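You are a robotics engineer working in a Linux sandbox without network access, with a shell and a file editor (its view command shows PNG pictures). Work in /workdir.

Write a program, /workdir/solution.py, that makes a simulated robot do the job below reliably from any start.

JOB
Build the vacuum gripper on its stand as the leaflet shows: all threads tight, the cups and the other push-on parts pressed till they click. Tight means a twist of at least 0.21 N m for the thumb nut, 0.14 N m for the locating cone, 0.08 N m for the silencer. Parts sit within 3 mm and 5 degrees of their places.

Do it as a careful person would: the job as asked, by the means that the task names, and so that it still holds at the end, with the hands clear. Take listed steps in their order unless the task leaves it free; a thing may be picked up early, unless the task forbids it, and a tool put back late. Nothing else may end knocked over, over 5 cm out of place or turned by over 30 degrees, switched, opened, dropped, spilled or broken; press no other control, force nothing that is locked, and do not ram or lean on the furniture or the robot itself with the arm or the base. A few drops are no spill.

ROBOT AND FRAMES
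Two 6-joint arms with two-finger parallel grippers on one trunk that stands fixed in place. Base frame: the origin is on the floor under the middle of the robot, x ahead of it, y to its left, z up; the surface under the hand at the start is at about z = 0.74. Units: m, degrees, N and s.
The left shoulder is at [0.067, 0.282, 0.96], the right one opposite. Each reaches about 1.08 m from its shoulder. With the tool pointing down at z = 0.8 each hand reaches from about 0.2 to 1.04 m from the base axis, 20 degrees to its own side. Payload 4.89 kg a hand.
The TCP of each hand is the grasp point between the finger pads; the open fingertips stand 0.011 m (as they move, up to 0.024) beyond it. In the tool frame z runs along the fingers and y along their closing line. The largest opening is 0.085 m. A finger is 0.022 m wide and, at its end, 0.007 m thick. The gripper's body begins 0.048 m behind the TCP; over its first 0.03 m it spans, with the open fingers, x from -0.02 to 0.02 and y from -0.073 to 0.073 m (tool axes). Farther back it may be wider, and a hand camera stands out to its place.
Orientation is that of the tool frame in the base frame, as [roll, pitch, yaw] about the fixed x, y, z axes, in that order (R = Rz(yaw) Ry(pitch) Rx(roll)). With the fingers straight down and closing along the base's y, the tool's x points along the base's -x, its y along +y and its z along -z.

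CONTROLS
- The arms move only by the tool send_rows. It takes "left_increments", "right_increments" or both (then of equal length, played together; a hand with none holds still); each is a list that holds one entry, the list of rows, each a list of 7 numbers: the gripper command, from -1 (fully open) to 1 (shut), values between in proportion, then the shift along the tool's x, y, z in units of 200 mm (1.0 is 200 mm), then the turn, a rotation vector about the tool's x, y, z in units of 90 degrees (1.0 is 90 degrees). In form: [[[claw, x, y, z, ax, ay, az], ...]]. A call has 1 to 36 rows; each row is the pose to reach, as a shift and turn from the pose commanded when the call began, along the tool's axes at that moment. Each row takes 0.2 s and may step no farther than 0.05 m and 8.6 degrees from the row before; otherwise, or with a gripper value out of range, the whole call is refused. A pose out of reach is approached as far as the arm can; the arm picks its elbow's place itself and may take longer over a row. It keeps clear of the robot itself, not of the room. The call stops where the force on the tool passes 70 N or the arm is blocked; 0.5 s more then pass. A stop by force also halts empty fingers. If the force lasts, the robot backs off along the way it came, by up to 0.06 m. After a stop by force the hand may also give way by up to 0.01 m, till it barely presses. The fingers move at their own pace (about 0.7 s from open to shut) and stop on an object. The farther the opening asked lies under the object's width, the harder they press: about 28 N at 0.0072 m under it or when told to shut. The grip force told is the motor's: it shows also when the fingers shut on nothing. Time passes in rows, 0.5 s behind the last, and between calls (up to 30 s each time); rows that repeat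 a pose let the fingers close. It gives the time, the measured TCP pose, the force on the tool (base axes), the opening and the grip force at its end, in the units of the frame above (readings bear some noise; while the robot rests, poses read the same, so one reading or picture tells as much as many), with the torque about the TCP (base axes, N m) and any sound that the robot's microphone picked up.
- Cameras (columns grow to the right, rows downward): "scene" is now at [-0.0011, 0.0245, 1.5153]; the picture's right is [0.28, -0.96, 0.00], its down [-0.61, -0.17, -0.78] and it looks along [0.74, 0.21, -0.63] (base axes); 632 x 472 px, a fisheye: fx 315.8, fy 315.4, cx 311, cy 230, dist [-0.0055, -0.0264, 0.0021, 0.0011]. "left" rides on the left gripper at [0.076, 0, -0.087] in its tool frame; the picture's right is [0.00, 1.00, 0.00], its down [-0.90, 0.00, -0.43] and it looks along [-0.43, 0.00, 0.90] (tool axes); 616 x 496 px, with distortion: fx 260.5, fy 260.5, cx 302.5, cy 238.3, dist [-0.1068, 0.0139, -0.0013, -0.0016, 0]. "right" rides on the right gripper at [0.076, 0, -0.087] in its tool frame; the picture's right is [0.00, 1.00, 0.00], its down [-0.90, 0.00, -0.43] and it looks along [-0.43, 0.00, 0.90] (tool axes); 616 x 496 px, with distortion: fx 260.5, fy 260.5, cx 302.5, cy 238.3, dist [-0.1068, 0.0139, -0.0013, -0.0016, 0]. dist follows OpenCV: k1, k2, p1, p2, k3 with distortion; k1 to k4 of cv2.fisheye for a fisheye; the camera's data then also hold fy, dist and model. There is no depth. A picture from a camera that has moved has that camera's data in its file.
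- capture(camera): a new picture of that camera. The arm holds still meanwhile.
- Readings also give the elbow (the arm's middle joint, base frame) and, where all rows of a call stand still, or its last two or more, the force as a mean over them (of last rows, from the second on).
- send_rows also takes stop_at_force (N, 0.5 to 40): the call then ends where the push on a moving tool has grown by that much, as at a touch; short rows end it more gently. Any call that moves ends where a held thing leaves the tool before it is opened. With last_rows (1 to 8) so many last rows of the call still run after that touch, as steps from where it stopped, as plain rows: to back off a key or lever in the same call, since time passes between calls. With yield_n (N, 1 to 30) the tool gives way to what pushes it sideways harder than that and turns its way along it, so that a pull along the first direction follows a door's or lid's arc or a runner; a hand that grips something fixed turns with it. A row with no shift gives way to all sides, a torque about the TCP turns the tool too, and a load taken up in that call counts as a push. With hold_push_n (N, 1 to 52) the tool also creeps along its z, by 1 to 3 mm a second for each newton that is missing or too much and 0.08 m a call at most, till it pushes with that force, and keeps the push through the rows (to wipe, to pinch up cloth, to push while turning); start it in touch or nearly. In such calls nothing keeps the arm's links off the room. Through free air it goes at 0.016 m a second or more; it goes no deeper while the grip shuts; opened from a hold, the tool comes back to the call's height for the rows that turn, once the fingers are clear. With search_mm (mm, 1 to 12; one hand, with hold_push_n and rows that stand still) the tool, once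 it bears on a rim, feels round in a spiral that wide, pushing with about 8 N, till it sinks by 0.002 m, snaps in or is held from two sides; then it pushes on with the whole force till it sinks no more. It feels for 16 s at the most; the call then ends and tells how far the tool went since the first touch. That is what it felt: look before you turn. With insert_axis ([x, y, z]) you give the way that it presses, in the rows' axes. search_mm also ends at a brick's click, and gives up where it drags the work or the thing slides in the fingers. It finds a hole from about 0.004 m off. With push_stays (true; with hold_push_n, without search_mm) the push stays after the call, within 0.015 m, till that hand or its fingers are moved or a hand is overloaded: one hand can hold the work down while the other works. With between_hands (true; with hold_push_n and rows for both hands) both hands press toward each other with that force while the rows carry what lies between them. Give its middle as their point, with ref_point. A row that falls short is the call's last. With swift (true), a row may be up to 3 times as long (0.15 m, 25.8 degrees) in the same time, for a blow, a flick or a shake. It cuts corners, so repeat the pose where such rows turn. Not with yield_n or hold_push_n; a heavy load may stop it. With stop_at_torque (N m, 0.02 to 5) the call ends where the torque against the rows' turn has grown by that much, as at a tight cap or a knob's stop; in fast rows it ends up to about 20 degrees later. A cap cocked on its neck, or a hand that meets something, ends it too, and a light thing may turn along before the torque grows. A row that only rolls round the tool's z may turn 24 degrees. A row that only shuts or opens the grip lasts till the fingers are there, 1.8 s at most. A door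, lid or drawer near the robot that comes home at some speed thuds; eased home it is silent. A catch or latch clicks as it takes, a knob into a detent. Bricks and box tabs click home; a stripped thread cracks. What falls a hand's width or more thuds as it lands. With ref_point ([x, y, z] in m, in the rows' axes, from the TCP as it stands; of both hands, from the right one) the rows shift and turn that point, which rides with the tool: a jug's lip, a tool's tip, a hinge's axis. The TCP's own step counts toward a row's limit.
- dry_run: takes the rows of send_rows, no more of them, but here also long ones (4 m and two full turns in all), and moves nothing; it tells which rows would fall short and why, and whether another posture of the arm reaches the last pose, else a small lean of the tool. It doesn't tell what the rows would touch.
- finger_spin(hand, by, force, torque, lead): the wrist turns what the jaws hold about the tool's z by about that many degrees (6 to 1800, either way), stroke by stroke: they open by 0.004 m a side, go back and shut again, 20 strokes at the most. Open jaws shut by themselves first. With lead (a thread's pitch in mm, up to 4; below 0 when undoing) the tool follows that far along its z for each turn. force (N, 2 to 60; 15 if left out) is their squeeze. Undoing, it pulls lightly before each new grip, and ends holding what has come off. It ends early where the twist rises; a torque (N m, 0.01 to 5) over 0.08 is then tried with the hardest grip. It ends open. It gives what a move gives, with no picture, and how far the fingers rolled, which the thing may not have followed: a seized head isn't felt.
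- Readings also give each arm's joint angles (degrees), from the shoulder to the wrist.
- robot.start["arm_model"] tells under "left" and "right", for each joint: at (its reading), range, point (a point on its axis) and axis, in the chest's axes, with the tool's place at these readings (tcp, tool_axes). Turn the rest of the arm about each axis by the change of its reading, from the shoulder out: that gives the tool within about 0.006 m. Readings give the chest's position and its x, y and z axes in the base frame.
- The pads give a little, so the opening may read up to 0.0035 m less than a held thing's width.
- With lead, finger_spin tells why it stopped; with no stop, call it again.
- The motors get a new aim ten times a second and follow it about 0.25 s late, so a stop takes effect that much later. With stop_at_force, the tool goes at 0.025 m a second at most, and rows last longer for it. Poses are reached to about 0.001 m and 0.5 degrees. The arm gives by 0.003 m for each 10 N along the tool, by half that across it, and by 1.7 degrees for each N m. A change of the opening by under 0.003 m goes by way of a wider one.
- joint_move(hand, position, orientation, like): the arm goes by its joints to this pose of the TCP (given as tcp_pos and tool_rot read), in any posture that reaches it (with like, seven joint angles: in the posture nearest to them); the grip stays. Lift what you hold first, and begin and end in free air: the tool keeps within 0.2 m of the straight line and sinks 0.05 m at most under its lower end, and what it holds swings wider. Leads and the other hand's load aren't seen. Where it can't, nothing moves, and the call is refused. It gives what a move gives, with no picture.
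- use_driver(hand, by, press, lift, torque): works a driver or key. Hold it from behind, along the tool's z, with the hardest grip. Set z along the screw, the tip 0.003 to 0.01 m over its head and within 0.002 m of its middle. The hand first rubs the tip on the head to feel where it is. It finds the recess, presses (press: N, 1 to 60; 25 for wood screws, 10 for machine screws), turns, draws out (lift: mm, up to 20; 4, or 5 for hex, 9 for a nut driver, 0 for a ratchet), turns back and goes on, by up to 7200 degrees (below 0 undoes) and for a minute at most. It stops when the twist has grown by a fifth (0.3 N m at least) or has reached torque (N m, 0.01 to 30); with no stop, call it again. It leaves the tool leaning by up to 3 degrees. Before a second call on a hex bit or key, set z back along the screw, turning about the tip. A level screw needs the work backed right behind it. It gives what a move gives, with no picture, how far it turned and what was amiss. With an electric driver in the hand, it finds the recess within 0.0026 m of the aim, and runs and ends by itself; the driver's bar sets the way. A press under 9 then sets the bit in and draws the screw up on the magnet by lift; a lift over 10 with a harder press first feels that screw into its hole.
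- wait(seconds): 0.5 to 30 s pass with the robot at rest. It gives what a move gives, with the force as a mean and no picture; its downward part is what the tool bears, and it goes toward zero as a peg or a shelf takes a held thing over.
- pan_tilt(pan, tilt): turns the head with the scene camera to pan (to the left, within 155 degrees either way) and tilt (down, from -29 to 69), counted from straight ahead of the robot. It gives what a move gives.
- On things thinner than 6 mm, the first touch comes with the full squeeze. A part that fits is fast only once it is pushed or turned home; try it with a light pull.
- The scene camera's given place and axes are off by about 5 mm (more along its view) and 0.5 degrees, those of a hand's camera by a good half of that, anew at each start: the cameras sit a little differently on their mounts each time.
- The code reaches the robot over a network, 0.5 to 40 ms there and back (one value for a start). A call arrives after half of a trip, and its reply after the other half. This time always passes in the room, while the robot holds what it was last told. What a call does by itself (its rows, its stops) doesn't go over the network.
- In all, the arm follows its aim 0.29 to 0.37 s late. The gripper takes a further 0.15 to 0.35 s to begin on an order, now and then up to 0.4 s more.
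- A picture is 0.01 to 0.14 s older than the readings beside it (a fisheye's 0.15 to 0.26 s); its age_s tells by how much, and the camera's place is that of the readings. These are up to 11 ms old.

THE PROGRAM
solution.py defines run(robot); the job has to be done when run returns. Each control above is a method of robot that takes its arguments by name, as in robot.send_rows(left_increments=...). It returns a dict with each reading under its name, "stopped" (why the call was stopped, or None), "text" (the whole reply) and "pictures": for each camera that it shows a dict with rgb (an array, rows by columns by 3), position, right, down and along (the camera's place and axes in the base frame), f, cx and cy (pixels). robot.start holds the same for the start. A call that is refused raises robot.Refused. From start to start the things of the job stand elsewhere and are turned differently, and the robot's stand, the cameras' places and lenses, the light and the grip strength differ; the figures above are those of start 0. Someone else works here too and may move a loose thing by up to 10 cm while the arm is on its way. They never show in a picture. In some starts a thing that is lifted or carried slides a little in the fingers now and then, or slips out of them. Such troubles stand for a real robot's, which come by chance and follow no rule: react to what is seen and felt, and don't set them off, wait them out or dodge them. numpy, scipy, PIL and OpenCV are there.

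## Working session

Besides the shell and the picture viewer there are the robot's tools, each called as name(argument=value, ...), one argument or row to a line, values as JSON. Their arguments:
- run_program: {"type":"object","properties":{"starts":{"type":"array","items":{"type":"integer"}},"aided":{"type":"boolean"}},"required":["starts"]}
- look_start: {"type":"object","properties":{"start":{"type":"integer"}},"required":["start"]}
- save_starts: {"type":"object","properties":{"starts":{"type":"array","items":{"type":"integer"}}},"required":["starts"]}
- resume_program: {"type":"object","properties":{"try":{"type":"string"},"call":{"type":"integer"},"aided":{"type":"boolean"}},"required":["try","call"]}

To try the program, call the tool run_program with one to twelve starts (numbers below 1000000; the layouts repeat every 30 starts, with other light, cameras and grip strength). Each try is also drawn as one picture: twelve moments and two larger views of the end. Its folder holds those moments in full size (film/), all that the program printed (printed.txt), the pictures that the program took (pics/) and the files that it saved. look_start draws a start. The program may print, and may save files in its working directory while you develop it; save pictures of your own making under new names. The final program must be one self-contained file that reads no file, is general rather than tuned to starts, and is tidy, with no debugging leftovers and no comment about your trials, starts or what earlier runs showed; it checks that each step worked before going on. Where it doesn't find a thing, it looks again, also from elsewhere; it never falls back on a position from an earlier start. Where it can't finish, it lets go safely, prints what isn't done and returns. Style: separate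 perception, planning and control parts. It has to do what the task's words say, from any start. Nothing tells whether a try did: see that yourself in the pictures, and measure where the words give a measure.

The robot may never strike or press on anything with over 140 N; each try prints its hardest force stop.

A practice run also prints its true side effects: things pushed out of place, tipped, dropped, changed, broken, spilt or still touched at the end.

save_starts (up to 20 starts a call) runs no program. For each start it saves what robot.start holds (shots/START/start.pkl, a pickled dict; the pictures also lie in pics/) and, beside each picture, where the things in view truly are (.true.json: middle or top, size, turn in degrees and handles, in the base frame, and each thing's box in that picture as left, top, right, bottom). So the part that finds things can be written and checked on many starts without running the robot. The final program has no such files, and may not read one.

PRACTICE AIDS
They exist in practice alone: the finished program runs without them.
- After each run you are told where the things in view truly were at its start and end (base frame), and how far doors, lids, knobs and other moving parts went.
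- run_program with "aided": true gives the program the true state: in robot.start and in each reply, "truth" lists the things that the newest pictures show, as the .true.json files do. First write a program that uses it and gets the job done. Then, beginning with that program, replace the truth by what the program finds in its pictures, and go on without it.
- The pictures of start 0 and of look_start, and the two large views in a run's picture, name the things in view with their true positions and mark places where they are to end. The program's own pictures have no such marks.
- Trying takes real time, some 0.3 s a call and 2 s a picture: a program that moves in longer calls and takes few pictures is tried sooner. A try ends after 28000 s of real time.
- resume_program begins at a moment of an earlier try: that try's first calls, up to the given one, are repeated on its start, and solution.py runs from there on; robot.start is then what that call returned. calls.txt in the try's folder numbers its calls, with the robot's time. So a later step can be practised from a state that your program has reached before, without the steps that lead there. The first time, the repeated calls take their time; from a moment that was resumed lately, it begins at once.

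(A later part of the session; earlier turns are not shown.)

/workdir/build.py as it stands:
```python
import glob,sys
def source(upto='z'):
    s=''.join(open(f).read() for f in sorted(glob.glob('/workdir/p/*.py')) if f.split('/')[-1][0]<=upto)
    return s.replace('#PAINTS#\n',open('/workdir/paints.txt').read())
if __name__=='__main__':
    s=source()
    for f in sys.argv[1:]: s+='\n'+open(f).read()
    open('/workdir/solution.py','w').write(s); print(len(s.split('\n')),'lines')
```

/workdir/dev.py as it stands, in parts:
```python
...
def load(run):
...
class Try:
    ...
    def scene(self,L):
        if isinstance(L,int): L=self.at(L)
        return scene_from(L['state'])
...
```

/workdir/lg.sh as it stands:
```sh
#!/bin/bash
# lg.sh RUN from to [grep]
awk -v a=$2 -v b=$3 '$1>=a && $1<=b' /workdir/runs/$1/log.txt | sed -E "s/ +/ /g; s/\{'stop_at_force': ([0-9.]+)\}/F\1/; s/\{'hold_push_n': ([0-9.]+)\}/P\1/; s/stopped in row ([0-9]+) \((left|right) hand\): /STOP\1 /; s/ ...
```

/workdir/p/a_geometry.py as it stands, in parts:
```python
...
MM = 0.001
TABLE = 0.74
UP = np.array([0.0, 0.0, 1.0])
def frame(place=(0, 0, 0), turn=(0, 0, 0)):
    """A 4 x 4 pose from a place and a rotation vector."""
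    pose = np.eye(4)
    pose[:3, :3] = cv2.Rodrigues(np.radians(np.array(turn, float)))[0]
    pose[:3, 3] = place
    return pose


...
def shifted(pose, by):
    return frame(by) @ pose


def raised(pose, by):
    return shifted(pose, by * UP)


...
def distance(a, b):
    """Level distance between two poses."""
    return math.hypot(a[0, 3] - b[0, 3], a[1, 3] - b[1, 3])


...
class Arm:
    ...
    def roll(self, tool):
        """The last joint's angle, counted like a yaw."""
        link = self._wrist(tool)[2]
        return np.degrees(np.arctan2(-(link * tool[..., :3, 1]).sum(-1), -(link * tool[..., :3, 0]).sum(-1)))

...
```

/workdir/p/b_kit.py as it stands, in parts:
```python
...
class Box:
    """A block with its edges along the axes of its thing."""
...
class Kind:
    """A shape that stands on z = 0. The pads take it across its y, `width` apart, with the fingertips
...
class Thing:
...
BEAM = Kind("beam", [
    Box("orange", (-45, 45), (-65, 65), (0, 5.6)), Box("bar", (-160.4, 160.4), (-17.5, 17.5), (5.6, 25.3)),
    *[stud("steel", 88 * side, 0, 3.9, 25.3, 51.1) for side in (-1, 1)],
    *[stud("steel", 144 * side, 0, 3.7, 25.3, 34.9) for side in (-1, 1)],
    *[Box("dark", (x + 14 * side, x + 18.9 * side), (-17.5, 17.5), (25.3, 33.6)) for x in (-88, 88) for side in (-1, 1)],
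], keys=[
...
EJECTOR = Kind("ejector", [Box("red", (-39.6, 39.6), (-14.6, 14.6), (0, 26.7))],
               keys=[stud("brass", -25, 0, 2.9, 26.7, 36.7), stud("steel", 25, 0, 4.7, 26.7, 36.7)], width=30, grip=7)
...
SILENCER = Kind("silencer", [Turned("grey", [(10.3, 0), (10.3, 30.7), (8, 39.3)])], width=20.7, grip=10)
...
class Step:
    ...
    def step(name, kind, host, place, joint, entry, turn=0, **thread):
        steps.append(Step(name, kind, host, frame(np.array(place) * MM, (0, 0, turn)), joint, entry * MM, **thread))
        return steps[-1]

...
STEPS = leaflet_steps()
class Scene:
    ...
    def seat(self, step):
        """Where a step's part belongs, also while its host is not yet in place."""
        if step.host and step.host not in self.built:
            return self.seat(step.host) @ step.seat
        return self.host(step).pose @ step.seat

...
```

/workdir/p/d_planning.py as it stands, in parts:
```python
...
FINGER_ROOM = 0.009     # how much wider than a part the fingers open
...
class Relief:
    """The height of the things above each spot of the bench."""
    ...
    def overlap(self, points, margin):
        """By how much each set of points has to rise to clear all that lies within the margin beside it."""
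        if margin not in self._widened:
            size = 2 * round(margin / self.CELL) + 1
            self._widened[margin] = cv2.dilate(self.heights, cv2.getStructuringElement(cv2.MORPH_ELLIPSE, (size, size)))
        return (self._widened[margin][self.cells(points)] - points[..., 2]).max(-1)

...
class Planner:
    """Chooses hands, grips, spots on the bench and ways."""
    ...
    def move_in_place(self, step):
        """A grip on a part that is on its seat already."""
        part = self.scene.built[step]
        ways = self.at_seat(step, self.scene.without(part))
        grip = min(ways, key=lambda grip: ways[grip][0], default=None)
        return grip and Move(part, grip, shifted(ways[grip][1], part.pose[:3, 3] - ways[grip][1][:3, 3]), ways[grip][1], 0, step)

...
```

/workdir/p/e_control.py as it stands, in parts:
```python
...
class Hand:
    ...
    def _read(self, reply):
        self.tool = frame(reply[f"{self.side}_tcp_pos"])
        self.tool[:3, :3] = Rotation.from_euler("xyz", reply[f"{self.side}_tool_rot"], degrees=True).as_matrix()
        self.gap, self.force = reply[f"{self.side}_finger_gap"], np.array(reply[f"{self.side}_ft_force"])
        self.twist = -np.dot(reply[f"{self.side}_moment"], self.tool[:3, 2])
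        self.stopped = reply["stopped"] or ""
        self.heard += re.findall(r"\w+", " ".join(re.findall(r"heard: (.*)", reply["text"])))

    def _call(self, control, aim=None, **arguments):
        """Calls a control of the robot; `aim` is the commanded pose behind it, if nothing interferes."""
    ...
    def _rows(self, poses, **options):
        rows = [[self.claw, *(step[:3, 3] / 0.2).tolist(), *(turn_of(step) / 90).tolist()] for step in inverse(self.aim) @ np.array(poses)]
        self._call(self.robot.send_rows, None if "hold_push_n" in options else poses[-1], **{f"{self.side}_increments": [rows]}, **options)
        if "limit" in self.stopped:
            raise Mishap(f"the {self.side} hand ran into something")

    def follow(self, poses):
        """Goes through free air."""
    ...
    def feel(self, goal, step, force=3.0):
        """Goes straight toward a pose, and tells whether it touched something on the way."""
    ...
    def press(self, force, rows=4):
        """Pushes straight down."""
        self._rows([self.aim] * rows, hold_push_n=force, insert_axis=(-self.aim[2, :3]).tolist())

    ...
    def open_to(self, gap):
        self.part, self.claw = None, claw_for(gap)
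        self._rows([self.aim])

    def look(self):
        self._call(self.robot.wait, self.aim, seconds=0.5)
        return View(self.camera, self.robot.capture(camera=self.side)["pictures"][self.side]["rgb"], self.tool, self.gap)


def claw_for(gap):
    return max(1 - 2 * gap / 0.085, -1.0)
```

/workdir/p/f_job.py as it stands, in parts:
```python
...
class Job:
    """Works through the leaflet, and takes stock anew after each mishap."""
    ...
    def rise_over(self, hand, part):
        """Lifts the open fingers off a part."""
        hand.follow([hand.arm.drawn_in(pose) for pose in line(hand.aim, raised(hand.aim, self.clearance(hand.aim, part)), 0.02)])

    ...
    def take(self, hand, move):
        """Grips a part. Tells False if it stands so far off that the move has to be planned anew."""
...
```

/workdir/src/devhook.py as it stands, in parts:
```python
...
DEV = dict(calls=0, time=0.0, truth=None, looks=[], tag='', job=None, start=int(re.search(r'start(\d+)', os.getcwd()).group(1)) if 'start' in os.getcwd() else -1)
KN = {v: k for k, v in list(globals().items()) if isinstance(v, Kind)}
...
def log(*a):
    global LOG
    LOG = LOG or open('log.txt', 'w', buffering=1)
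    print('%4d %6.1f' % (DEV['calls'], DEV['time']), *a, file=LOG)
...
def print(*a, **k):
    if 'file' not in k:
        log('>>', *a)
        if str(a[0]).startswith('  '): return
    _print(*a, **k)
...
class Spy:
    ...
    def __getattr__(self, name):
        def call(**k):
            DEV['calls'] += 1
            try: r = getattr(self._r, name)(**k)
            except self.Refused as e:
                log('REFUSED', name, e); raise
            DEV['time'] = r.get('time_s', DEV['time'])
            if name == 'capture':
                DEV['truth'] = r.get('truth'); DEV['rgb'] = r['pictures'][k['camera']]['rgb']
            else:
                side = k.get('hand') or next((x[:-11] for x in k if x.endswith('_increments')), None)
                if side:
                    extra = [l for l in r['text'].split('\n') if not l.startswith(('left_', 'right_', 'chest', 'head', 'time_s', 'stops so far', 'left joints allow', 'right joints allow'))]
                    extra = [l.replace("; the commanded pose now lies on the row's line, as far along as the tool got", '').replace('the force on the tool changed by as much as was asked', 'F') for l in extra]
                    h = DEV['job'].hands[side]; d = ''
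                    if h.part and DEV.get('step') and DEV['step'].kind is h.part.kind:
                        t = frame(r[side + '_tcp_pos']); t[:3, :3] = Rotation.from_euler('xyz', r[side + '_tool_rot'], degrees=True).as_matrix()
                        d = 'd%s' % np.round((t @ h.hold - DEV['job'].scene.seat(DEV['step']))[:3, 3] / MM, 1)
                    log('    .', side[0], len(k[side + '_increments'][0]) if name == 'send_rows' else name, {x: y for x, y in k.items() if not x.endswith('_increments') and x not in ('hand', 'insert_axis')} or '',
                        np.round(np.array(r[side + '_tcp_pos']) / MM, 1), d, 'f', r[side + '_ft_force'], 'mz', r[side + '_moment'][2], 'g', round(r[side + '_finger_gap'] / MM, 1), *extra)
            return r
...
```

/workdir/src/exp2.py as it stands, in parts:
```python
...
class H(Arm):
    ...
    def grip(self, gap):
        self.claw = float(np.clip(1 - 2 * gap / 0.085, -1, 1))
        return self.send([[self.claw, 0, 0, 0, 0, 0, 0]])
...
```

```bash
cd /workdir; for s in 60 61 62 63; do echo == $s; grep -E "PUSH|RESNAP|HEARD|>>|finger_spin" runs/021_start$s/log.txt | sed -E "s/ +/ /g; s/(left|right) joints allow a turn about the tool.s z of: \[[^]]*\]//" | cut -c1-230; done
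```

```text
== 60
 148 339.6 >> inspect beam ev 0.46 match 0.59 [-0. -0. -0.1] [-0.1 -0. 0. ]
 166 369.1 RESNAP 5
 183 386.9 PUSH (0, 0, 1) down 0 held [[-0.4, 0.9, -6.4], [1.5, 0.8, -4.3], [0.1, -1.1, -5.7], [-0.3, 0.3, -5.4]]
 201 405.5 PUSH (1, 0, 0) down 0 held [[-13.5, 5.0, 3.1], [-15.6, 4.8, 2.4], [-15.9, 5.7, 4.5], [-15.4, 5.0, 2.8]]
 219 424.2 PUSH (0, 1, 0) down 0 held [[-0.2, -9.9, -2.5], [1.9, -10.3, -0.3], [0.6, -9.5, -0.8], [2.5, -12.8, -0.9]]
 237 442.9 PUSH (0, 0, 1) down 0 held [[-0.6, -0.3, -5.6], [0.2, -0.2, -5.1], [0.4, -0.1, -6.3], [0.5, 2.9, -5.1]]
 255 461.6 PUSH (-1, 0, 0) down 0 held [[11.7, -1.4, 1.2], [12.2, -1.8, 0.0], [14.4, -2.0, -0.5], [14.4, -1.5, -0.4]]
 263 468.7 >> inspect ejector ev 0.62 match 0.45 [ 0.4 -0.1 1.3] [-0. 0.4 0.2]
 301 535.1 HEARD []
 304 546.3 . l finger_spin {'by': 1800, 'lead': 1.0, 'torque': 0.04, 'force': 4} [855. 75.8 871.7] f [-0.8, -0.3, 1.0] mz -0.02 g 20.9 heard: pop fingers rolled: 210.0 strokes: 2 stopped: it has come off its thread and is still he
 305 616.4 . l finger_spin {'by': 1800, 'lead': 1.0, 'torque': 0.112, 'force': 15} [855.2 75.1 869.5] f [0.5, 0.1, 0.4] mz -0.01 g 31.7 fingers rolled: 844.0 strokes: 7 stopped: the twist at the wrist rose to the torque asked for
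 305 616.4 HEARD ['pop']
 313 627.0 NO RESNAP
 330 644.8 PUSH (1, 0, 0) down 0 held [[-8.9, 1.4, 5.2], [-9.5, 1.8, 6.2], [-8.8, 1.5, 6.4], [-9.9, 1.4, 5.5]]
 348 663.4 PUSH (0, 1, 0) down 0 held [[-2.7, -7.8, -0.2], [-1.1, -11.7, 0.8], [-0.9, -9.3, 0.7], [-1.4, -11.3, 0.2]]
 366 682.1 PUSH (0, -1, 0) down 0 held [[-2.0, 7.2, 1.3], [-2.7, 6.5, 0.7], [-2.4, 7.1, 1.2], [-1.0, 8.0, -0.2]]
 384 700.7 PUSH (0, 0, 1) down 0 held [[-0.5, 0.6, -1.1], [-0.2, 0.3, -1.7], [0.4, -0.7, -1.2], [-0.6, 0.6, -1.8]]
 403 721.1 PUSH (-1, 0, 0) down 10 held [[6.2, -0.8, 8.7], [6.3, -0.5, 8.7], [6.7, -0.6, 8.1], [8.3, -0.5, 8.3]]
 422 741.2 PUSH (0, 1, 0) down 10 held [[3.3, -8.6, 9.4], [2.9, -9.2, 10.1], [1.9, -11.5, 9.6], [1.5, -11.7, 10.0]]
 441 761.4 PUSH (0, -1, 0) down 10 held [[-1.3, 4.6, 12.1], [-0.7, 5.1, 11.1], [-0.7, 5.3, 11.1], [-1.9, 8.4, 11.6]]
 449 768.5 >> inspect silencer ev -0.25 match 0.46 [0.1 0.3 1.4] [ 0.2 0.8 -0. ]
 452 775.6 >> The gripper is built.
== 61
 119 251.1 >> inspect beam ev 0.46 match 0.62 [-0.1 -0. 0.2] [-0.1 0. 0. ]
 166 365.1 RESNAP 10
 183 383.1 PUSH (0, 0, 1) down 0 held [[-1.1, 0.1, -6.6], [-1.2, 0.3, -5.6], [0.3, -1.2, -6.0], [0.2, -1.0, -6.7]]
 201 401.9 PUSH (1, 0, 0) down 0 held [[-10.8, -2.2, 4.3], [-14.6, -4.0, 5.6], [-13.1, -4.5, 6.1], [-14.4, -3.8, 7.0]]
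 219 420.7 PUSH (0, 1, 0) down 0 held [[-0.8, -9.8, -1.4], [-1.7, -8.7, -1.1], [-2.1, -12.5, 0.0], [-5.8, -13.7, -1.3]]
 237 439.6 PUSH (0, 0, 1) down 0 held [[-1.3, -1.4, -5.7], [-1.6, -1.4, -6.7], [0.4, -1.3, -5.5], [-0.8, -2.1, -6.3]]
 255 458.4 PUSH (-1, 0, 0) down 0 held [[15.8, 1.6, 0.2], [15.2, 1.4, 0.9], [13.8, 3.0, 2.0], [17.2, 1.9, 2.1]]
 263 465.3 >> inspect ejector ev 0.57 match 0.50 [ 0.4 -0.1 0.5] [-0.3 0.1 -0.1]
 272 484.6 >> Taking stock again, because the silencer has left the fingers.
 273 485.4 >> Taking stock again, because the right hand was stopped: stopped in row 2 (right hand): the held thing left the tool; the commanded pose is now the measured one.
 388 648.4 >> Stopping, because no way was found to fit the silencer.
 390 676.2 >> Not done: silencer.
== 62
 103 210.6 >> inspect beam ev 0.42 match 0.61 [-0. -0. 0.1] [-0.1 0.1 0. ]
 125 247.0 RESNAP 10
 129 251.2 >> inspect ejector ev 0.53 match 0.40 [-0.3 0. 0.6] [0.5 0.1 0.2]
 132 257.6 >> Taking stock again, because a silencer is no longer where it was.
 189 358.2 HEARD []
 192 368.4 . r finger_spin {'by': 1800, 'lead': 1.0, 'torque': 0.04, 'force': 4} [855.1 -23.9 874.1] f [0.1, -0.3, -0.6] mz -0.03 g 20.7 heard: pop fingers rolled: 156.0 strokes: 2 stopped: it has come off its thread and is still 
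 193 438.4 . r finger_spin {'by': 1800, 'lead': 1.0, 'torque': 0.112, 'force': 15} [855.9 -24.7 872.2] f [-0.1, -0.5, 0.5] mz 0.01 g 31.6 fingers rolled: 910.0 strokes: 7 stopped: the twist at the wrist rose to the torque asked fo
 193 438.4 HEARD ['pop']
 201 449.1 NO RESNAP
 218 467.2 PUSH (1, 0, 0) down 0 held [[-7.7, -1.6, 5.8], [-8.6, -0.2, 5.3], [-10.8, -0.5, 6.9], [-10.4, -1.0, 6.8]]
 236 486.1 PUSH (0, 1, 0) down 0 held [[-2.4, -7.5, 1.0], [-1.7, -9.5, 1.5], [-3.2, -11.4, 2.8], [-1.9, -9.9, 2.6]]
 254 505.1 PUSH (0, -1, 0) down 0 held [[-0.9, 6.5, 0.2], [-0.4, 7.2, -0.1], [-0.8, 7.6, 0.8], [-1.8, 8.7, 0.3]]
 272 524.1 PUSH (0, 0, 1) down 0 held [[0.4, 0.0, -1.1], [-0.3, -2.1, -2.1], [-0.5, -0.4, -1.3], [-0.1, -0.5, -1.7]]
 291 544.5 PUSH (-1, 0, 0) down 10 held [[6.2, 0.3, 8.5], [7.4, 0.5, 10.1], [5.8, 0.5, 10.2], [7.9, 0.3, 9.8]]
 310 564.9 PUSH (0, 1, 0) down 10 held [[-1.4, -9.5, 12.7], [-2.3, -12.2, 13.0], [-1.8, -11.6, 13.4], [0.1, -12.5, 13.1]]
 329 585.3 PUSH (0, -1, 0) down 10 held [[0.8, 4.5, 10.1], [0.4, 4.9, 9.6], [-2.5, 6.3, 9.3], [-1.9, 6.4, 10.4]]
 337 592.3 >> inspect silencer ev -0.10 match 0.49 [0. 0. 1.5] [0.2 0.9 0. ]
 340 599.3 >> The gripper is built.
== 63
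 157 325.2 >> inspect beam ev 0.40 match 0.62 [-0. -0. -0.1] [-0.2 0. 0. ]
 180 359.7 RESNAP 10
 184 363.8 >> inspect ejector ev 0.41 match 0.55 [0.4 0.1 1.1] [0.2 0.2 0.1]
 201 391.0 HEARD []
 208 462.4 . r finger_spin {'by': 1800, 'lead': 1.0, 'torque': 0.112} [854.4 -24.9 867.6] f [-1.7, 0.7, 0.4] mz -0.02 g 31.7 fingers rolled: 752.0 strokes: 7 stopped: the twist at the wrist rose to the torque asked for
 208 462.4 HEARD ['pop']
 216 472.7 NO RESNAP
 233 489.8 PUSH (1, 0, 0) down 0 held [[-7.0, -0.3, 3.3], [-7.7, 0.2, 4.3], [-8.7, 1.1, 5.0], [-8.6, 0.7, 4.1]]
 251 507.7 PUSH (0, 1, 0) down 0 held [[-1.4, -4.3, 2.3], [0.3, -4.6, 1.6], [-0.1, -6.5, 3.0], [-3.0, -6.8, 5.2]]
 269 525.6 PUSH (0, -1, 0) down 0 held [[0.5, 9.5, -0.5], [0.8, 8.4, 0.1], [-0.8, 8.6, 0.5], [0.2, 8.5, 0.1]]
 287 544.4 PUSH (0, 0, 1) down 0 held [[-1.3, 2.0, -2.4], [-0.6, 3.0, -3.6], [-0.2, 2.9, -2.8], [-0.7, 1.5, 0.0]]
 306 563.7 PUSH (-1, 0, 0) down 10 held [[6.5, 0.0, 10.9], [6.9, 0.5, 11.2], [9.3, -0.3, 10.2], [9.5, -1.6, 9.6]]
 325 583.1 PUSH (0, 1, 0) down 10 held [[-1.4, -6.6, 10.7], [-2.5, -6.4, 10.5], [-3.5, -7.8, 10.2], [-2.2, -10.8, 11.1]]
 344 602.4 PUSH (0, -1, 0) down 10 held [[0.4, 5.1, 10.0], [2.4, 4.4, 7.1], [2.0, 5.4, 8.2], [4.1, 7.4, 8.8]]
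 352 610.1 >> inspect silencer ev -0.10 match 0.51 [ 0.2 -0.1 2.3] [-0.1 0.8 0. ]
 355 617.0 >> The gripper is built.
```

```bash
cd /workdir; ./lg.sh 021_start63 196 217;  ./lg.sh 021_start63 269 292; ./lg.sh 021_start62 184 201; grep -c snap runs/021_start6*/log.txt; grep "come off" runs/021_start62/log.txt
```

```text
 196 385.4 . r 4 F3.0 d[ 0.2 -1.3 10.7] f [0.3 -1.0 -0.2] mz -0.03 g 20.9
 197 386.3 . r 1 d[ 0.4 -1.2 9.5] f [0.2 -0.1 -0.3] mz -0.03 g 20.9
 198 387.1 . r 1 d[-0.7 -0.1 11.7] f [0.0 0.0 0.0] mz -0.01 g 20.9
 199 388.0 . r 1 d[ 0.3 -0.1 11.3] f [-0.1 0.1 0.2] mz 0.0 g 20.9
 200 389.6 . r 10 F3.0 d[-0.2 0. 8. ] f [-0.3 0.8 -0.4] mz 0.0 g 20.9 STOP6 F
 201 391.0 . r 4 P4 d[-0.6 0.3 4.3] f [-3.4 -0.5 3.0] mz 0.0 g 20.9
 201 391.0 HEARD []
 202 392.5 . r 4 P12 d[-0.6 0.2 4.3] f [-4.5 -0.3 11.8] mz -0.01 g 20.9
 203 395.3 . r 11 P12 d[0.7 0.3 3.6] f [-8.5 -1.5 10.8] mz -0.03 g 20.9
 204 398.3 . r 11 P12 d[ 0.1 -0.1 2.9] f [-4.6 -0.3 10.9] mz 0.0 g 20.9 heard: pop
 205 399.9 . r 1 [855.9 -24.3 873.9] f [0.6 0.2 -0.2] mz -0.01 g 29.9
 206 401.9 . r 6 [856. -24.4 867. ] f [0.6 -0.1 -0.2] mz -0.01 g 29.9
 207 403.7 . r 6 [856.3 -25.1 867.1] f [-0.8 0.3 0.5] mz -0.04 g 29.9
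 208 462.4 . r finger_spin [854.4 -24.9 867.6] f [-1.7 0.7 0.4] mz -0.02 g 31.7 fingers rolled: 752.0 strokes: 7 stopped: TIGHT
 208 462.4 HEARD ['pop']
 209 464.4 . r 5 [854.5 -24.9 867.6] f [-0.5 -0.1 0.6] mz 0.01 g 20.7
 210 465.2 . r 1 [854.5 -24.9 867.6] f [-0.2 -0.3 -0.5] mz -0.02 g 20.7
 211 466.1 . r 1 [854.5 -24.9 867.6] f [0.2 0.7 0.0] mz 0.0 g 20.7
 212 466.9 . r 1 [854.5 -24.9 867.6] f [-0.4 0.1 1.4] mz 0.02 g 20.7
 213 468.4 . r 4 P5 [854.5 -24.8 866.3] f [0.4 0.1 3.5] mz -0.05 g 20.7
 214 469.8 . r 4 P10 [854.5 -24.8 866.3] f [-2.0 0.1 10.0] mz -0.05 g 20.7
 215 471.2 . r 4 P16 [854.6 -24.8 866.3] f [-5.1 -1.3 15.4] mz -0.09 g 20.7
 216 472.7 . r 4 P22 [854.6 -24.8 866.3] f [-6.1 -1.4 22.8] mz -0.09 g 20.7
 216 472.7 NO RESNAP
 217 473.5 . r 1 [854.4 -24.8 866.3] f [1.5 -1.0 12.9] mz -0.05 g 20.7
 269 525.6 . r 2 [855. -26.1 867.8] f [0.2 8.5 -0.1] mz 0.03 g 20.7
 269 525.6 PUSH (0 -1 0) down 0 held [[0.5 9.5 -0.5] [0.8 8.4 0.1] [-0.8 8.6 0.5] [0.2 8.5 0.1]]
 270 526.5 . r 1 [854.9 -25.4 867.5] f [1.4 5.7 0.3] mz 0.06 g 20.7
 271 527.3 . r 1 [855.1 -25.3 867.5] f [0.4 5.3 -0.2] mz 0.04 g 20.7
 272 528.1 . r 1 [855.2 -25.1 867.5] f [-1.4 3.6 0.3] mz 0.01 g 20.7
 273 529.9 . r 1 [855.2 -24.9 867.7] f [-0.5 2.1 -0.1] mz -0.01 g 20.7
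 274 530.9 . r 2 [855.3 -25. 868.9] f [-0.9 3.1 -1.1] mz -0.01 g 20.7
 275 532.0 . r 2 [855.3 -25. 868.9] f [-0.2 2.6 -0.7] mz -0.04 g 20.7
 276 533.0 . r 2 [855.3 -24.8 869.1] f [-0.6 0.5 0.5] mz -0.02 g 20.7
 277 534.0 . r 2 [855.3 -24.7 870.5] f [0.4 -0.1 -2.7] mz 0.0 g 20.7
 278 535.1 . r 2 [855.4 -24.7 870.5] f [-0.3 0.0 -2.1] mz -0.03 g 20.7
 279 536.1 . r 2 [854.9 -25.1 871.2] f [0.0 3.8 -2.5] mz -0.02 g 20.7
 280 537.1 . r 2 [854.9 -25.1 871.2] f [-1.2 3.7 -2.2] mz -0.05 g 20.7
 281 538.2 . r 2 [854.9 -24.8 871.4] f [-0.7 0.9 -1.6] mz 0.03 g 20.7
 282 539.2 . r 2 [855. -24.9 872.8] f [-0.2 2.4 -1.5] mz -0.02 g 20.7
 283 540.3 . r 2 [855. -25. 872.9] f [-0.8 3.4 -2.7] mz 0.01 g 20.7
 284 541.3 . r 2 [855. -25. 872.9] f [-1.3 2.0 -2.6] mz -0.02 g 20.7
 285 542.4 . r 2 [855. -25. 872.9] f [-0.6 3.0 -3.8] mz 0.0 g 20.7
 286 543.4 . r 2 [855. -25. 873.] f [-0.2 2.9 -3.0] mz 0.0 g 20.7
 287 544.4 . r 2 [854.6 -25.7 875.3] f [-0.7 1.5 -0.2] mz -0.03 g 20.7
 287 544.4 PUSH (0 0 1) down 0 held [[-1.3 2.0 -2.4] [-0.6 3.0 -3.6] [-0.2 2.9 -2.8] [-0.7 1.5 0.0]]
 288 545.3 . r 1 [854.9 -24.5 867.7] f [-0.4 0.9 -1.6] mz 0.02 g 20.7
 289 546.1 . r 1 [854.9 -24.5 867.8] f [0.4 -0.8 -1.7] mz 0.02 g 20.7
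 290 546.9 . r 1 [854.9 -24.5 867.6] f [-0.2 -0.5 -0.7] mz 0.01 g 20.7
 291 547.8 . r 1 [854.9 -24.5 867.6] f [-0.4 0.2 -0.6] mz 0.0 g 20.7
 292 549.2 . r 4 P10 [854.7 -24.4 866.5] f [0.2 -1.0 9.5] mz -0.01 g 20.7
 184 352.6 . r 1 d[ 0.5 -0.1 9. ] f [0.0 -0.3 0.6] mz 0.0 g 20.8
 185 353.5 . r 1 d[-0.6 -0.2 9.7] f [-0.1 -0.3 0.5] mz 0.03 g 20.8
 186 354.4 . r 1 d[-0.6 -0.1 10.9] f [-0.2 0.5 1.3] mz 0.01 g 20.8
 187 355.3 . r 1 d[ 0.3 0.3 12. ] f [-0.7 -0.3 0.4] mz 0.03 g 20.8
 188 356.2 . r 1 d[ 0.3 0.3 12. ] f [-1.0 -0.8 -0.5] mz -0.03 g 20.8
 189 358.2 . r 10 F3.0 d[-0.2 0.2 5. ] f [0.0 -0.2 0.2] mz 0.0 g 20.8 STOP7 F
 189 358.2 HEARD []
 190 359.5 . r 1 [854.4 -24.6 874.7] f [0.1 -0.5 -0.3] mz 0.02 g 29.4
 191 361.2 . r 5 [853. -25.3 874.3] f [-0.1 -0.7 -0.6] mz -0.02 g 29.4
 192 368.4 . r finger_spin [855.1 -23.9 874.1] f [0.1 -0.3 -0.6] mz -0.03 g 20.7 heard: pop fingers rolled: 156.0 strokes: 2 stopped: it has come off its thread and is still held
 193 438.4 . r finger_spin [855.9 -24.7 872.2] f [-0.1 -0.5 0.5] mz 0.01 g 31.6 fingers rolled: 910.0 strokes: 7 stopped: TIGHT
 193 438.4 HEARD ['pop']
 194 440.5 . r 5 [855.8 -24.7 872.3] f [-0.2 1.2 0.1] mz -0.02 g 20.4
 195 441.4 . r 1 [855.8 -24.7 872.3] f [-0.3 0.2 0.4] mz -0.01 g 20.4
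 196 442.3 . r 1 [855.8 -24.7 872.3] f [-0.2 0.0 -0.5] mz 0.01 g 20.4
 197 443.2 . r 1 [855.8 -24.7 872.3] f [0.6 0.5 0.3] mz 0.01 g 20.4
 198 444.7 . r 4 P5 [855.6 -24.6 871.4] f [-2.6 -1.6 4.7] mz 0.0 g 20.4
 199 446.2 . r 4 P10 [855.6 -24.7 871.4] f [-2.2 -1.8 10.9] mz -0.01 g 20.4
 200 447.7 . r 4 P16 [855.6 -24.7 871.3] f [-2.8 -1.0 17.0] mz -0.02 g 20.4
 201 449.1 . r 4 P22 [855.6 -24.7 871.3] f [-4.3 -1.8 22.5] mz -0.01 g 20.4
 201 449.1 NO RESNAP
runs/021_start60/log.txt:1
runs/021_start61/log.txt:1
runs/021_start62/log.txt:1
runs/021_start63/log.txt:1
 192  368.4     . r finger_spin {'by': 1800, 'lead': 1.0, 'torque': 0.04, 'force': 4} [855.1 -23.9 874.1]  f [0.1, -0.3, -0.6] mz -0.03 g 20.7 heard: pop fingers rolled: 156.0 strokes: 2 stopped: it has come off its thread and is still held
```

```bash
cd /workdir; cat > t1.py <<'EOF'
from dev import *
for r in ['020_start60','020_start62','021_start60','021_start62','021_start63']:
    T=Try(r); last=None
    for L in T.looks:
        e=[t for t in L['truth'] or [] if t['name']=='vacuum ejector']
        s=[t for t in L['truth'] or [] if t['name']=='silencer']
        if e and e[0]['centre'][2]>.8:
            k=(tuple(e[0]['centre']),tuple(e[0]['foot_top_z']),e[0]['yaw'],e[0]['tilt'])
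            if k!=last: print(r,L['call'],L['tag'],STEPS[L['step']].name,k, s and (s[0]['foot_top_z'],s[0]['tilt']))
            last=k
print(e[0])
EOF
python t1.py | cut -c1-260
```

```text
020_start60 300 mate ejector ((0.854, 0.051, 0.859), (0.84, 0.879), -90.0, 2) []
020_start60 310 inspect ejector ((0.855, 0.05, 0.83), (0.811, 0.849), -90.0, 0) []
020_start60 370 inspect silencer ((0.855, 0.05, 0.831), (0.812, 0.85), -90.0, 0) []
020_start60 392 inspect filter ((0.855, 0.05, 0.83), (0.811, 0.849), -90.0, 0) []
020_start62 239 mate ejector ((0.854, -0.045, 0.86), (0.841, 0.879), -90.0, 0) []
020_start62 291 mate ejector ((0.855, -0.044, 0.858), (0.839, 0.877), -90.0, 0) []
020_start62 343 mate ejector ((0.856, -0.045, 0.856), (0.837, 0.876), -90.0, 0) []
020_start62 391 lower ejector ((0.853, -0.43, 0.836), (0.817, 0.855), -69.0, 0) ([0.74, 0.78], 0)
020_start62 444 mate ejector ((0.855, -0.05, 0.859), (0.84, 0.878), -90.0, 0) ([0.74, 0.78], 0)
020_start62 457 inspect ejector ((0.855, -0.05, 0.83), (0.811, 0.849), -90.0, 0) ([0.74, 0.78], 0)
020_start62 486 inspect silencer ((0.855, -0.05, 0.831), (0.812, 0.85), -90.0, 0) ([0.84, 0.88], 0)
020_start62 511 inspect filter ((0.855, -0.049, 0.831), (0.812, 0.85), -91.0, 0) ([0.84, 0.88], 0)
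021_start60 158 mate ejector ((0.855, 0.05, 0.854), (0.835, 0.873), -90.0, 0) []
021_start60 263 inspect ejector ((0.855, 0.05, 0.83), (0.811, 0.849), -90.0, 0) []
021_start60 449 inspect silencer ((0.854, 0.049, 0.83), (0.811, 0.849), -90.0, 0) []
021_start62 116 mate ejector ((0.855, -0.05, 0.86), (0.841, 0.879), -90.0, 0) ([0.74, 0.78], 0)
021_start62 129 inspect ejector ((0.855, -0.05, 0.83), (0.811, 0.849), -90.0, 0) ([0.74, 0.78], 0)
021_start62 337 inspect silencer ((0.854, -0.05, 0.83), (0.811, 0.849), -90.0, 0) ([0.839, 0.879], 0)
021_start63 170 mate ejector ((0.855, -0.051, 0.86), (0.841, 0.879), -89.0, 0) ([0.74, 0.78], 0)
021_start63 184 inspect ejector ((0.855, -0.05, 0.83), (0.811, 0.849), -89.0, 0) ([0.74, 0.78], 0)
021_start63 352 inspect silencer ((0.854, -0.051, 0.831), (0.812, 0.85), -90.0, 0) []
{'name': 'vacuum ejector', 'centre': [0.854, -0.051, 0.831], 'size': [0.08, 0.03, 0.038], 'yaw': -90.0, 'tilt': 0, 'foot_top_z': [0.812, 0.85]}
```

```bash
cd /workdir; cat >> src/devhook.py <<'EOF'
def restored(robot, run_name, call):
    """Job as it was at the last look before a call of an earlier try."""
    looks = []
    with open(f'/workdir/runs/{run_name}/looks.pkl', 'rb') as f:
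        while True:
            try: looks.append(pickle.load(f))
            except EOFError: break
    S = [L for L in looks if L['call'] <= call][-1]['state']; first = pickle.load(open(f'/workdir/runs/{run_name}/start.pkl', 'rb'))
    now = robot.start; robot.start = first
    job = Job(robot); robot.start = now; sc = job.scene
    T = lambda t: t and Thing(globals()[t[0]], t[1].copy()); h = S['bench'][0] / MM
    sc.bench = Thing(Kind('bench', [Box('bench', (-h[0], h[0]), (-h[1], h[1]), (-1, 0))]), S['bench'][1])
    sc.stand = T(S['stand']); sc.fixtures = [T(t) for t in S['fixtures']]; sc.loose = [T(t) for t in S['loose']]; sc.built = {STEPS[i]: T(t) for i, t in S['built'].items()}
    job.done = [STEPS[i] for i in S['done']]
    for s, hand in job.hands.items():
        hand._read({**now, 'stopped': None, 'text': ''}); hand.aim = hand.tool; hand.camera.mount = S['mounts'][s]; hand.claw = S['claws'][s]
        if s in S['held']:
            t, hand.hold = S['held'][s]; hand.part = min((p for p in sc.things if KN.get(p.kind) == t[0]), key=lambda p: distance(p.pose, t[1]))
    return job
EOF
sed -i "s/'mz', r\[side + '_moment'\]\[2\]/'m', r[side + '_moment'] if DEV.get('moments') else r[side + '_moment'][2]/" src/devhook.py
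cat > src/exp_pop2.py <<'EOF'

def run(robot):
    DEV['moments'] = True
    job = restored(Spy(robot), '021_start63', 199); hand = job.hands['right']; step = DEV['step'] = next(s for s in STEPS if s.kind is SILENCER); part = hand.part
    log('truth', [(t['name'], t['centre']) for t in robot.start.get('truth', []) if t['name'] in ('gripper beam', 'vacuum ejector', 'silencer')])
    job.look(hand); log('truth', [(t['name'], t['centre']) for t in DEV['truth'] if t['name'] in ('gripper beam', 'vacuum ejector', 'silencer')])
    hand.feel(raised(hand.aim, -0.002), 0.001); hand.press(3); hand.press(3); hand.press(3)
    job.scene.loose.remove(part); job.scene.built[step] = part
    for i in range(20):
        hand.roll(15, 15, hold_push_n=4)
        if 'pop' in hand.heard: break
    log('HEARD', hand.heard, i * 15)
EOF
python build.py src/devhook.py src/exp_pop2.py
```

```text
1767 lines
```

resume_program(
  try="021_start63",
  call=199,
  aided=true,
)

```text
start 63: the program crashed; ended at 396 s after 1 calls; force stops 0; side effects: none; picture: runs/022_start63/film.png
truly, at the start (base frame, m): gripper beam middle [0.82, 0.108, 0.766], turned 1.0 degrees; cross arm middle [0.901, 0.274, 0.766], turned 104.0 degrees; coil spring middle [0.719, 0.011, 0.752], turned 74.0 degrees; coil spring middle [0.811, -0.24, 0.752], turned -98.0 degrees; cross arm middle [0.887, 0.491, 0.766], turned -51.0 degrees; coil spring middle [0.701, -0.174, 0.752], turned -144.0 degrees; thumb nut middle [0.734, -0.094, 0.75], turned 93.0 degrees; locating cone middle [0.707, -0.602, 0.775], turned 127.0 degrees; bellows cup middle [0.857, -0.5, 0.755], turned -74.0 degrees; bellows cup middle [0.681, -0.285, 0.755], turned -169.0 degrees; thumb nut middle [0.857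, -0.245, 0.75], turned -85.0 degrees; locating cone middle [0.765, -0.532, 0.775], turned -94.0 degrees; bellows cup middle [0.737, -0.369, 0.755], turned 32.0 degrees; bellows cup middle [0.681, -0.436, 0.755], turned -51.0 degrees; vacuum ejector middle [1.073, -0.541, 0.759], turned -151.0 degrees; silencer middle [0.894, -0.192, 0.76], turned 164.0 degrees
truly, at the end (base frame, m): gripper beam middle [0.855, -0.05, 0.811], turned -90.0 degrees; cross arm middle [0.901, 0.274, 0.766], turned 104.0 degrees; coil spring middle [0.719, 0.011, 0.752], turned 74.0 degrees; coil spring middle [0.811, -0.24, 0.752], turned -98.0 degrees; cross arm middle [0.887, 0.491, 0.766], turned -51.0 degrees; coil spring middle [0.701, -0.174, 0.752], turned -144.0 degrees; coil spring middle [0.82, -0.32, 0.752], turned 130.0 degrees; thumb nut middle [0.734, -0.094, 0.75], turned 93.0 degrees; locating cone middle [0.707, -0.602, 0.775], turned 127.0 degrees; bellows cup middle [0.857, -0.5, 0.755], turned -74.0 degrees; bellows cup middle [0.681, -0.285, 0.755], turned -169.0 degrees; thumb nut middle [0.857, -0.245, 0.75], turned -85.0 degrees; locating cone middle [0.765, -0.532, 0.775], turned -94.0 degrees; bellows cup middle [0.737, -0.369, 0.755], turned 32.0 degrees; bellows cup middle [0.681, -0.436, 0.755], turned -51.0 degrees; vacuum ejector middle [0.855, -0.05, 0.831], turned -90.0 degrees
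Traceback (most recent call last):
  File "solution.py", line 1760, in run
    job.look(hand); log('truth', [(t['name'], t['centre']) for t in DEV['truth'] if t['name'] in ('gripper beam', 'vacuum ejector', 'silencer')])
    ~~~~~~~~^^^^^^
  File "solution.py", line 1447, in look
    view = hand.look()
  File "solution.py", line 1693, in g
    r = f(self, *a, **k)
  File "solution.py", line 1354, in look
    self._call(self.robot.wait, self.aim, seconds=0.5)
    ~~~~~~~~~~^^^^^^^^^^^^^^^^^^^^^^^^^^^^^^^^^^^^^^^^
  File "solution.py", line 1277, in _call
    raise Mishap(f"the {part.kind.name} has left the fingers")
<run_path>.Mishap: the silencer has left the fingers
```

```bash
cd /workdir; cat > src/exp_pop.py <<'EOF'

SHORT = [s for s in STEPS if s.kind in (BEAM, EJECTOR, SILENCER)]
Job.to_do = property(lambda self: [s for s in SHORT if s not in self.done])
Planner.in_the_way = (lambda f: lambda self: [p for p in f(self) if Relief([Thing(BEAM, self.scene.seat(STEPS[0]))]).overlap(p.hull * (1, 1, 0) + (TABLE + 0.002) * UP, 0.008) > 0])(Planner.in_the_way)
def regrip(job, step):
    move = job.planner.move_in_place(step); hand = job.hands[move.grip.side]
    job.take(hand, move); hand.heard.clear(); return hand
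def leave(job, hand, step):
    part = job.scene.built[step]
    hand.open_to(part.kind.width + FINGER_ROOM); job.rise_over(hand, part)
    part.pose = shifted(part.pose, (job.scene.seat(step) - part.pose)[:3, 3] * (1, 1, step.kind is EJECTOR))
def repress(job):
    hand = regrip(job, SHORT[1])
    for f in (5, 10, 16, 22):
        hand.press(f)
        if 'snap' in hand.heard: log('RESNAP', f); break
    else: log('NO RESNAP')
    leave(job, hand, SHORT[1]); job.scene.built[SHORT[1]].pose = job.scene.seat(SHORT[1])
def push_till_pop(hand, shift, turn):
    hand.heard.clear(); home = hand.aim
    for i in range(8):
        goal = shifted(hand.aim, np.array(shift) * 0.0007) @ frame(turn=np.array(turn) * 0.5)
        hand._rows([goal] * 2)
        if 'pop' in hand.heard: break
    log('PUSH', shift, turn, 'POP' if 'pop' in hand.heard else 'held', i)
    hand.follow([home])
    return 'pop' in hand.heard
_fasten = Job.fasten
def fasten(self, hand, step):
    if step.kind is not SILENCER: return _fasten(self, hand, step)
    DEV['moments'] = True; v = DEV['start'] % 2
    log('HEARD', hand.heard); hand.press(4); total = 0
    for attempt in range(3):
        hand.heard.clear()
        for i in range(20):
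            if hand.arm.roll(hand.aim) < -150: break
            hand.roll(15, 15, hold_push_n=4); total += 15
            if 'pop' in hand.heard: break
        log('HEARD', hand.heard, total)
        popped = 'pop' in hand.heard
        leave(self, hand, step)
        if popped: repress(self)
        hand = regrip(self, step)
    for attempt in range(4):
        hand.open_to(0.03); hand.heard.clear(); hand.roll(hand.arm.roll(hand.aim) - 60)
        r = hand._call(hand.robot.finger_spin, hand=hand.side, by=1800, lead=1.0, torque=0.112); hand.claw = claw_for(hand.gap)
        popped = 'pop' in hand.heard
        leave(self, hand, step)
        if popped: repress(self)
        hand = regrip(self, step)
        if 'rose to' in r['text'] and not popped: break
    for shift, turn in [((1, 0, 0), (0, 0, 0)), ((0, 1, 0), (0, 0, 0)), ((0, 0, 1), (0, 0, 0)), ((0, 0, 0), (1, 0, 0))]:
        popped = push_till_pop(hand, shift, turn)
        leave(self, hand, step)
        if popped: repress(self)
        hand = regrip(self, step)
    leave(self, hand, step)
Job.fasten = fasten
EOF
python build.py src/devhook.py src/exp_pop.py
```

```text
1813 lines
```

run_program(
  starts=[60,63],
  aided=true,
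)

```text
start 60: the program ran to its end; ended at 727 s after 390 calls; force stops 0; side effects: none; picture: runs/023_start60/film.png
truly, at the start (base frame, m): gripper beam middle [0.886, 0.223, 0.766], turned 28.0 degrees; cross arm middle [0.819, 0.397, 0.766], turned -89.0 degrees; coil spring middle [0.754, -0.093, 0.752], turned -35.0 degrees; coil spring middle [0.746, 0.023, 0.752], turned 106.0 degrees; cross arm middle [0.88, 0.476, 0.766], turned 101.0 degrees; coil spring middle [0.753, -0.054, 0.752], turned -11.0 degrees; coil spring middle [0.809, -0.096, 0.752], turned 6.0 degrees; thumb nut middle [0.764, -0.37, 0.75], turned -78.0 degrees; locating cone middle [0.825, -0.391, 0.775], turned 2.0 degrees; bellows cup middle [1.022, -0.104, 0.755], turned 116.0 degrees; bellows cup middle [1.003, -0.225, 0.755], turned -47.0 degrees; thumb nut middle [0.966, -0.047, 0.75], turned -74.0 degrees; locating cone middle [0.908, -0.133, 0.775], turned 163.0 degrees; bellows cup middle [0.645, -0.359, 0.755], turned -123.0 degrees; bellows cup middle [0.704, -0.094, 0.755], turned 91.0 degrees; vacuum ejector middle [0.696, -0.247, 0.759], turned 118.0 degrees
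truly, at the end (base frame, m): gripper beam middle [0.855, 0.05, 0.811], turned -90.0 degrees; cross arm middle [0.819, 0.397, 0.766], turned -89.0 degrees; coil spring middle [0.754, -0.093, 0.752], turned -35.0 degrees; coil spring middle [0.746, 0.023, 0.752], turned 106.0 degrees; cross arm middle [0.88, 0.476, 0.766], turned 101.0 degrees; coil spring middle [0.753, -0.054, 0.752], turned -11.0 degrees; coil spring middle [0.809, -0.096, 0.752], turned 6.0 degrees; thumb nut middle [0.764, -0.37, 0.75], turned -78.0 degrees; locating cone middle [0.825, -0.391, 0.775], turned 2.0 degrees; bellows cup middle [1.022, -0.104, 0.755], turned 116.0 degrees; bellows cup middle [1.003, -0.225, 0.755], turned -47.0 degrees; thumb nut middle [0.966, -0.047, 0.75], turned -74.0 degrees; locating cone middle [0.908, -0.133, 0.775], turned 163.0 degrees; bellows cup middle [0.645, -0.359, 0.755], turned -123.0 degrees; bellows cup middle [0.704, -0.094, 0.755], turned 91.0 degrees; vacuum ejector middle [0.855, 0.05, 0.83], turned -90.0 degrees
The gripper is built.

start 63: the program ran to its end; ended at 888 s after 502 calls; force stops 0; side effects: none; picture: runs/023_start63/film.png
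truly, at the start (base frame, m): gripper beam middle [0.82, 0.108, 0.766], turned 1.0 degrees; cross arm middle [0.901, 0.274, 0.766], turned 104.0 degrees; coil spring middle [0.719, 0.011, 0.752], turned 74.0 degrees; coil spring middle [0.811, -0.24, 0.752], turned -98.0 degrees; cross arm middle [0.887, 0.491, 0.766], turned -51.0 degrees; coil spring middle [0.701, -0.174, 0.752], turned -144.0 degrees; thumb nut middle [0.734, -0.094, 0.75], turned 93.0 degrees; locating cone middle [0.707, -0.602, 0.775], turned 127.0 degrees; bellows cup middle [0.857, -0.5, 0.755], turned -74.0 degrees; bellows cup middle [0.681, -0.285, 0.755], turned -169.0 degrees; thumb nut middle [0.857, -0.245, 0.75], turned -85.0 degrees; locating cone middle [0.765, -0.532, 0.775], turned -94.0 degrees; bellows cup middle [0.737, -0.369, 0.755], turned 32.0 degrees; bellows cup middle [0.681, -0.436, 0.755], turned -51.0 degrees; vacuum ejector middle [1.073, -0.541, 0.759], turned -151.0 degrees; silencer middle [0.894, -0.192, 0.76], turned 164.0 degrees
truly, at the end (base frame, m): gripper beam middle [0.855, -0.05, 0.811], turned -90.0 degrees; cross arm middle [0.901, 0.274, 0.766], turned 104.0 degrees; coil spring middle [0.719, 0.011, 0.752], turned 74.0 degrees; coil spring middle [0.811, -0.24, 0.752], turned -98.0 degrees; cross arm middle [0.887, 0.491, 0.766], turned -51.0 degrees; coil spring middle [0.701, -0.174, 0.752], turned -144.0 degrees; thumb nut middle [0.734, -0.094, 0.75], turned 93.0 degrees; locating cone middle [0.707, -0.602, 0.775], turned 127.0 degrees; bellows cup middle [0.857, -0.5, 0.755], turned -74.0 degrees; bellows cup middle [0.681, -0.285, 0.755], turned -169.0 degrees; locating cone middle [0.765, -0.532, 0.775], turned -94.0 degrees;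 bellows cup middle [0.737, -0.369, 0.755], turned 32.0 degrees; bellows cup middle [0.681, -0.436, 0.755], turned -51.0 degrees; vacuum ejector middle [0.855, -0.05, 0.83], turned -90.0 degrees; silencer middle [0.855, -0.025, 0.859], turned -16.0 degrees; vacuum filter middle [0.79, -0.198, 0.757], turned -93.0 degrees
Taking stock again, because the spring has left the fingers.
The gripper is built.
```

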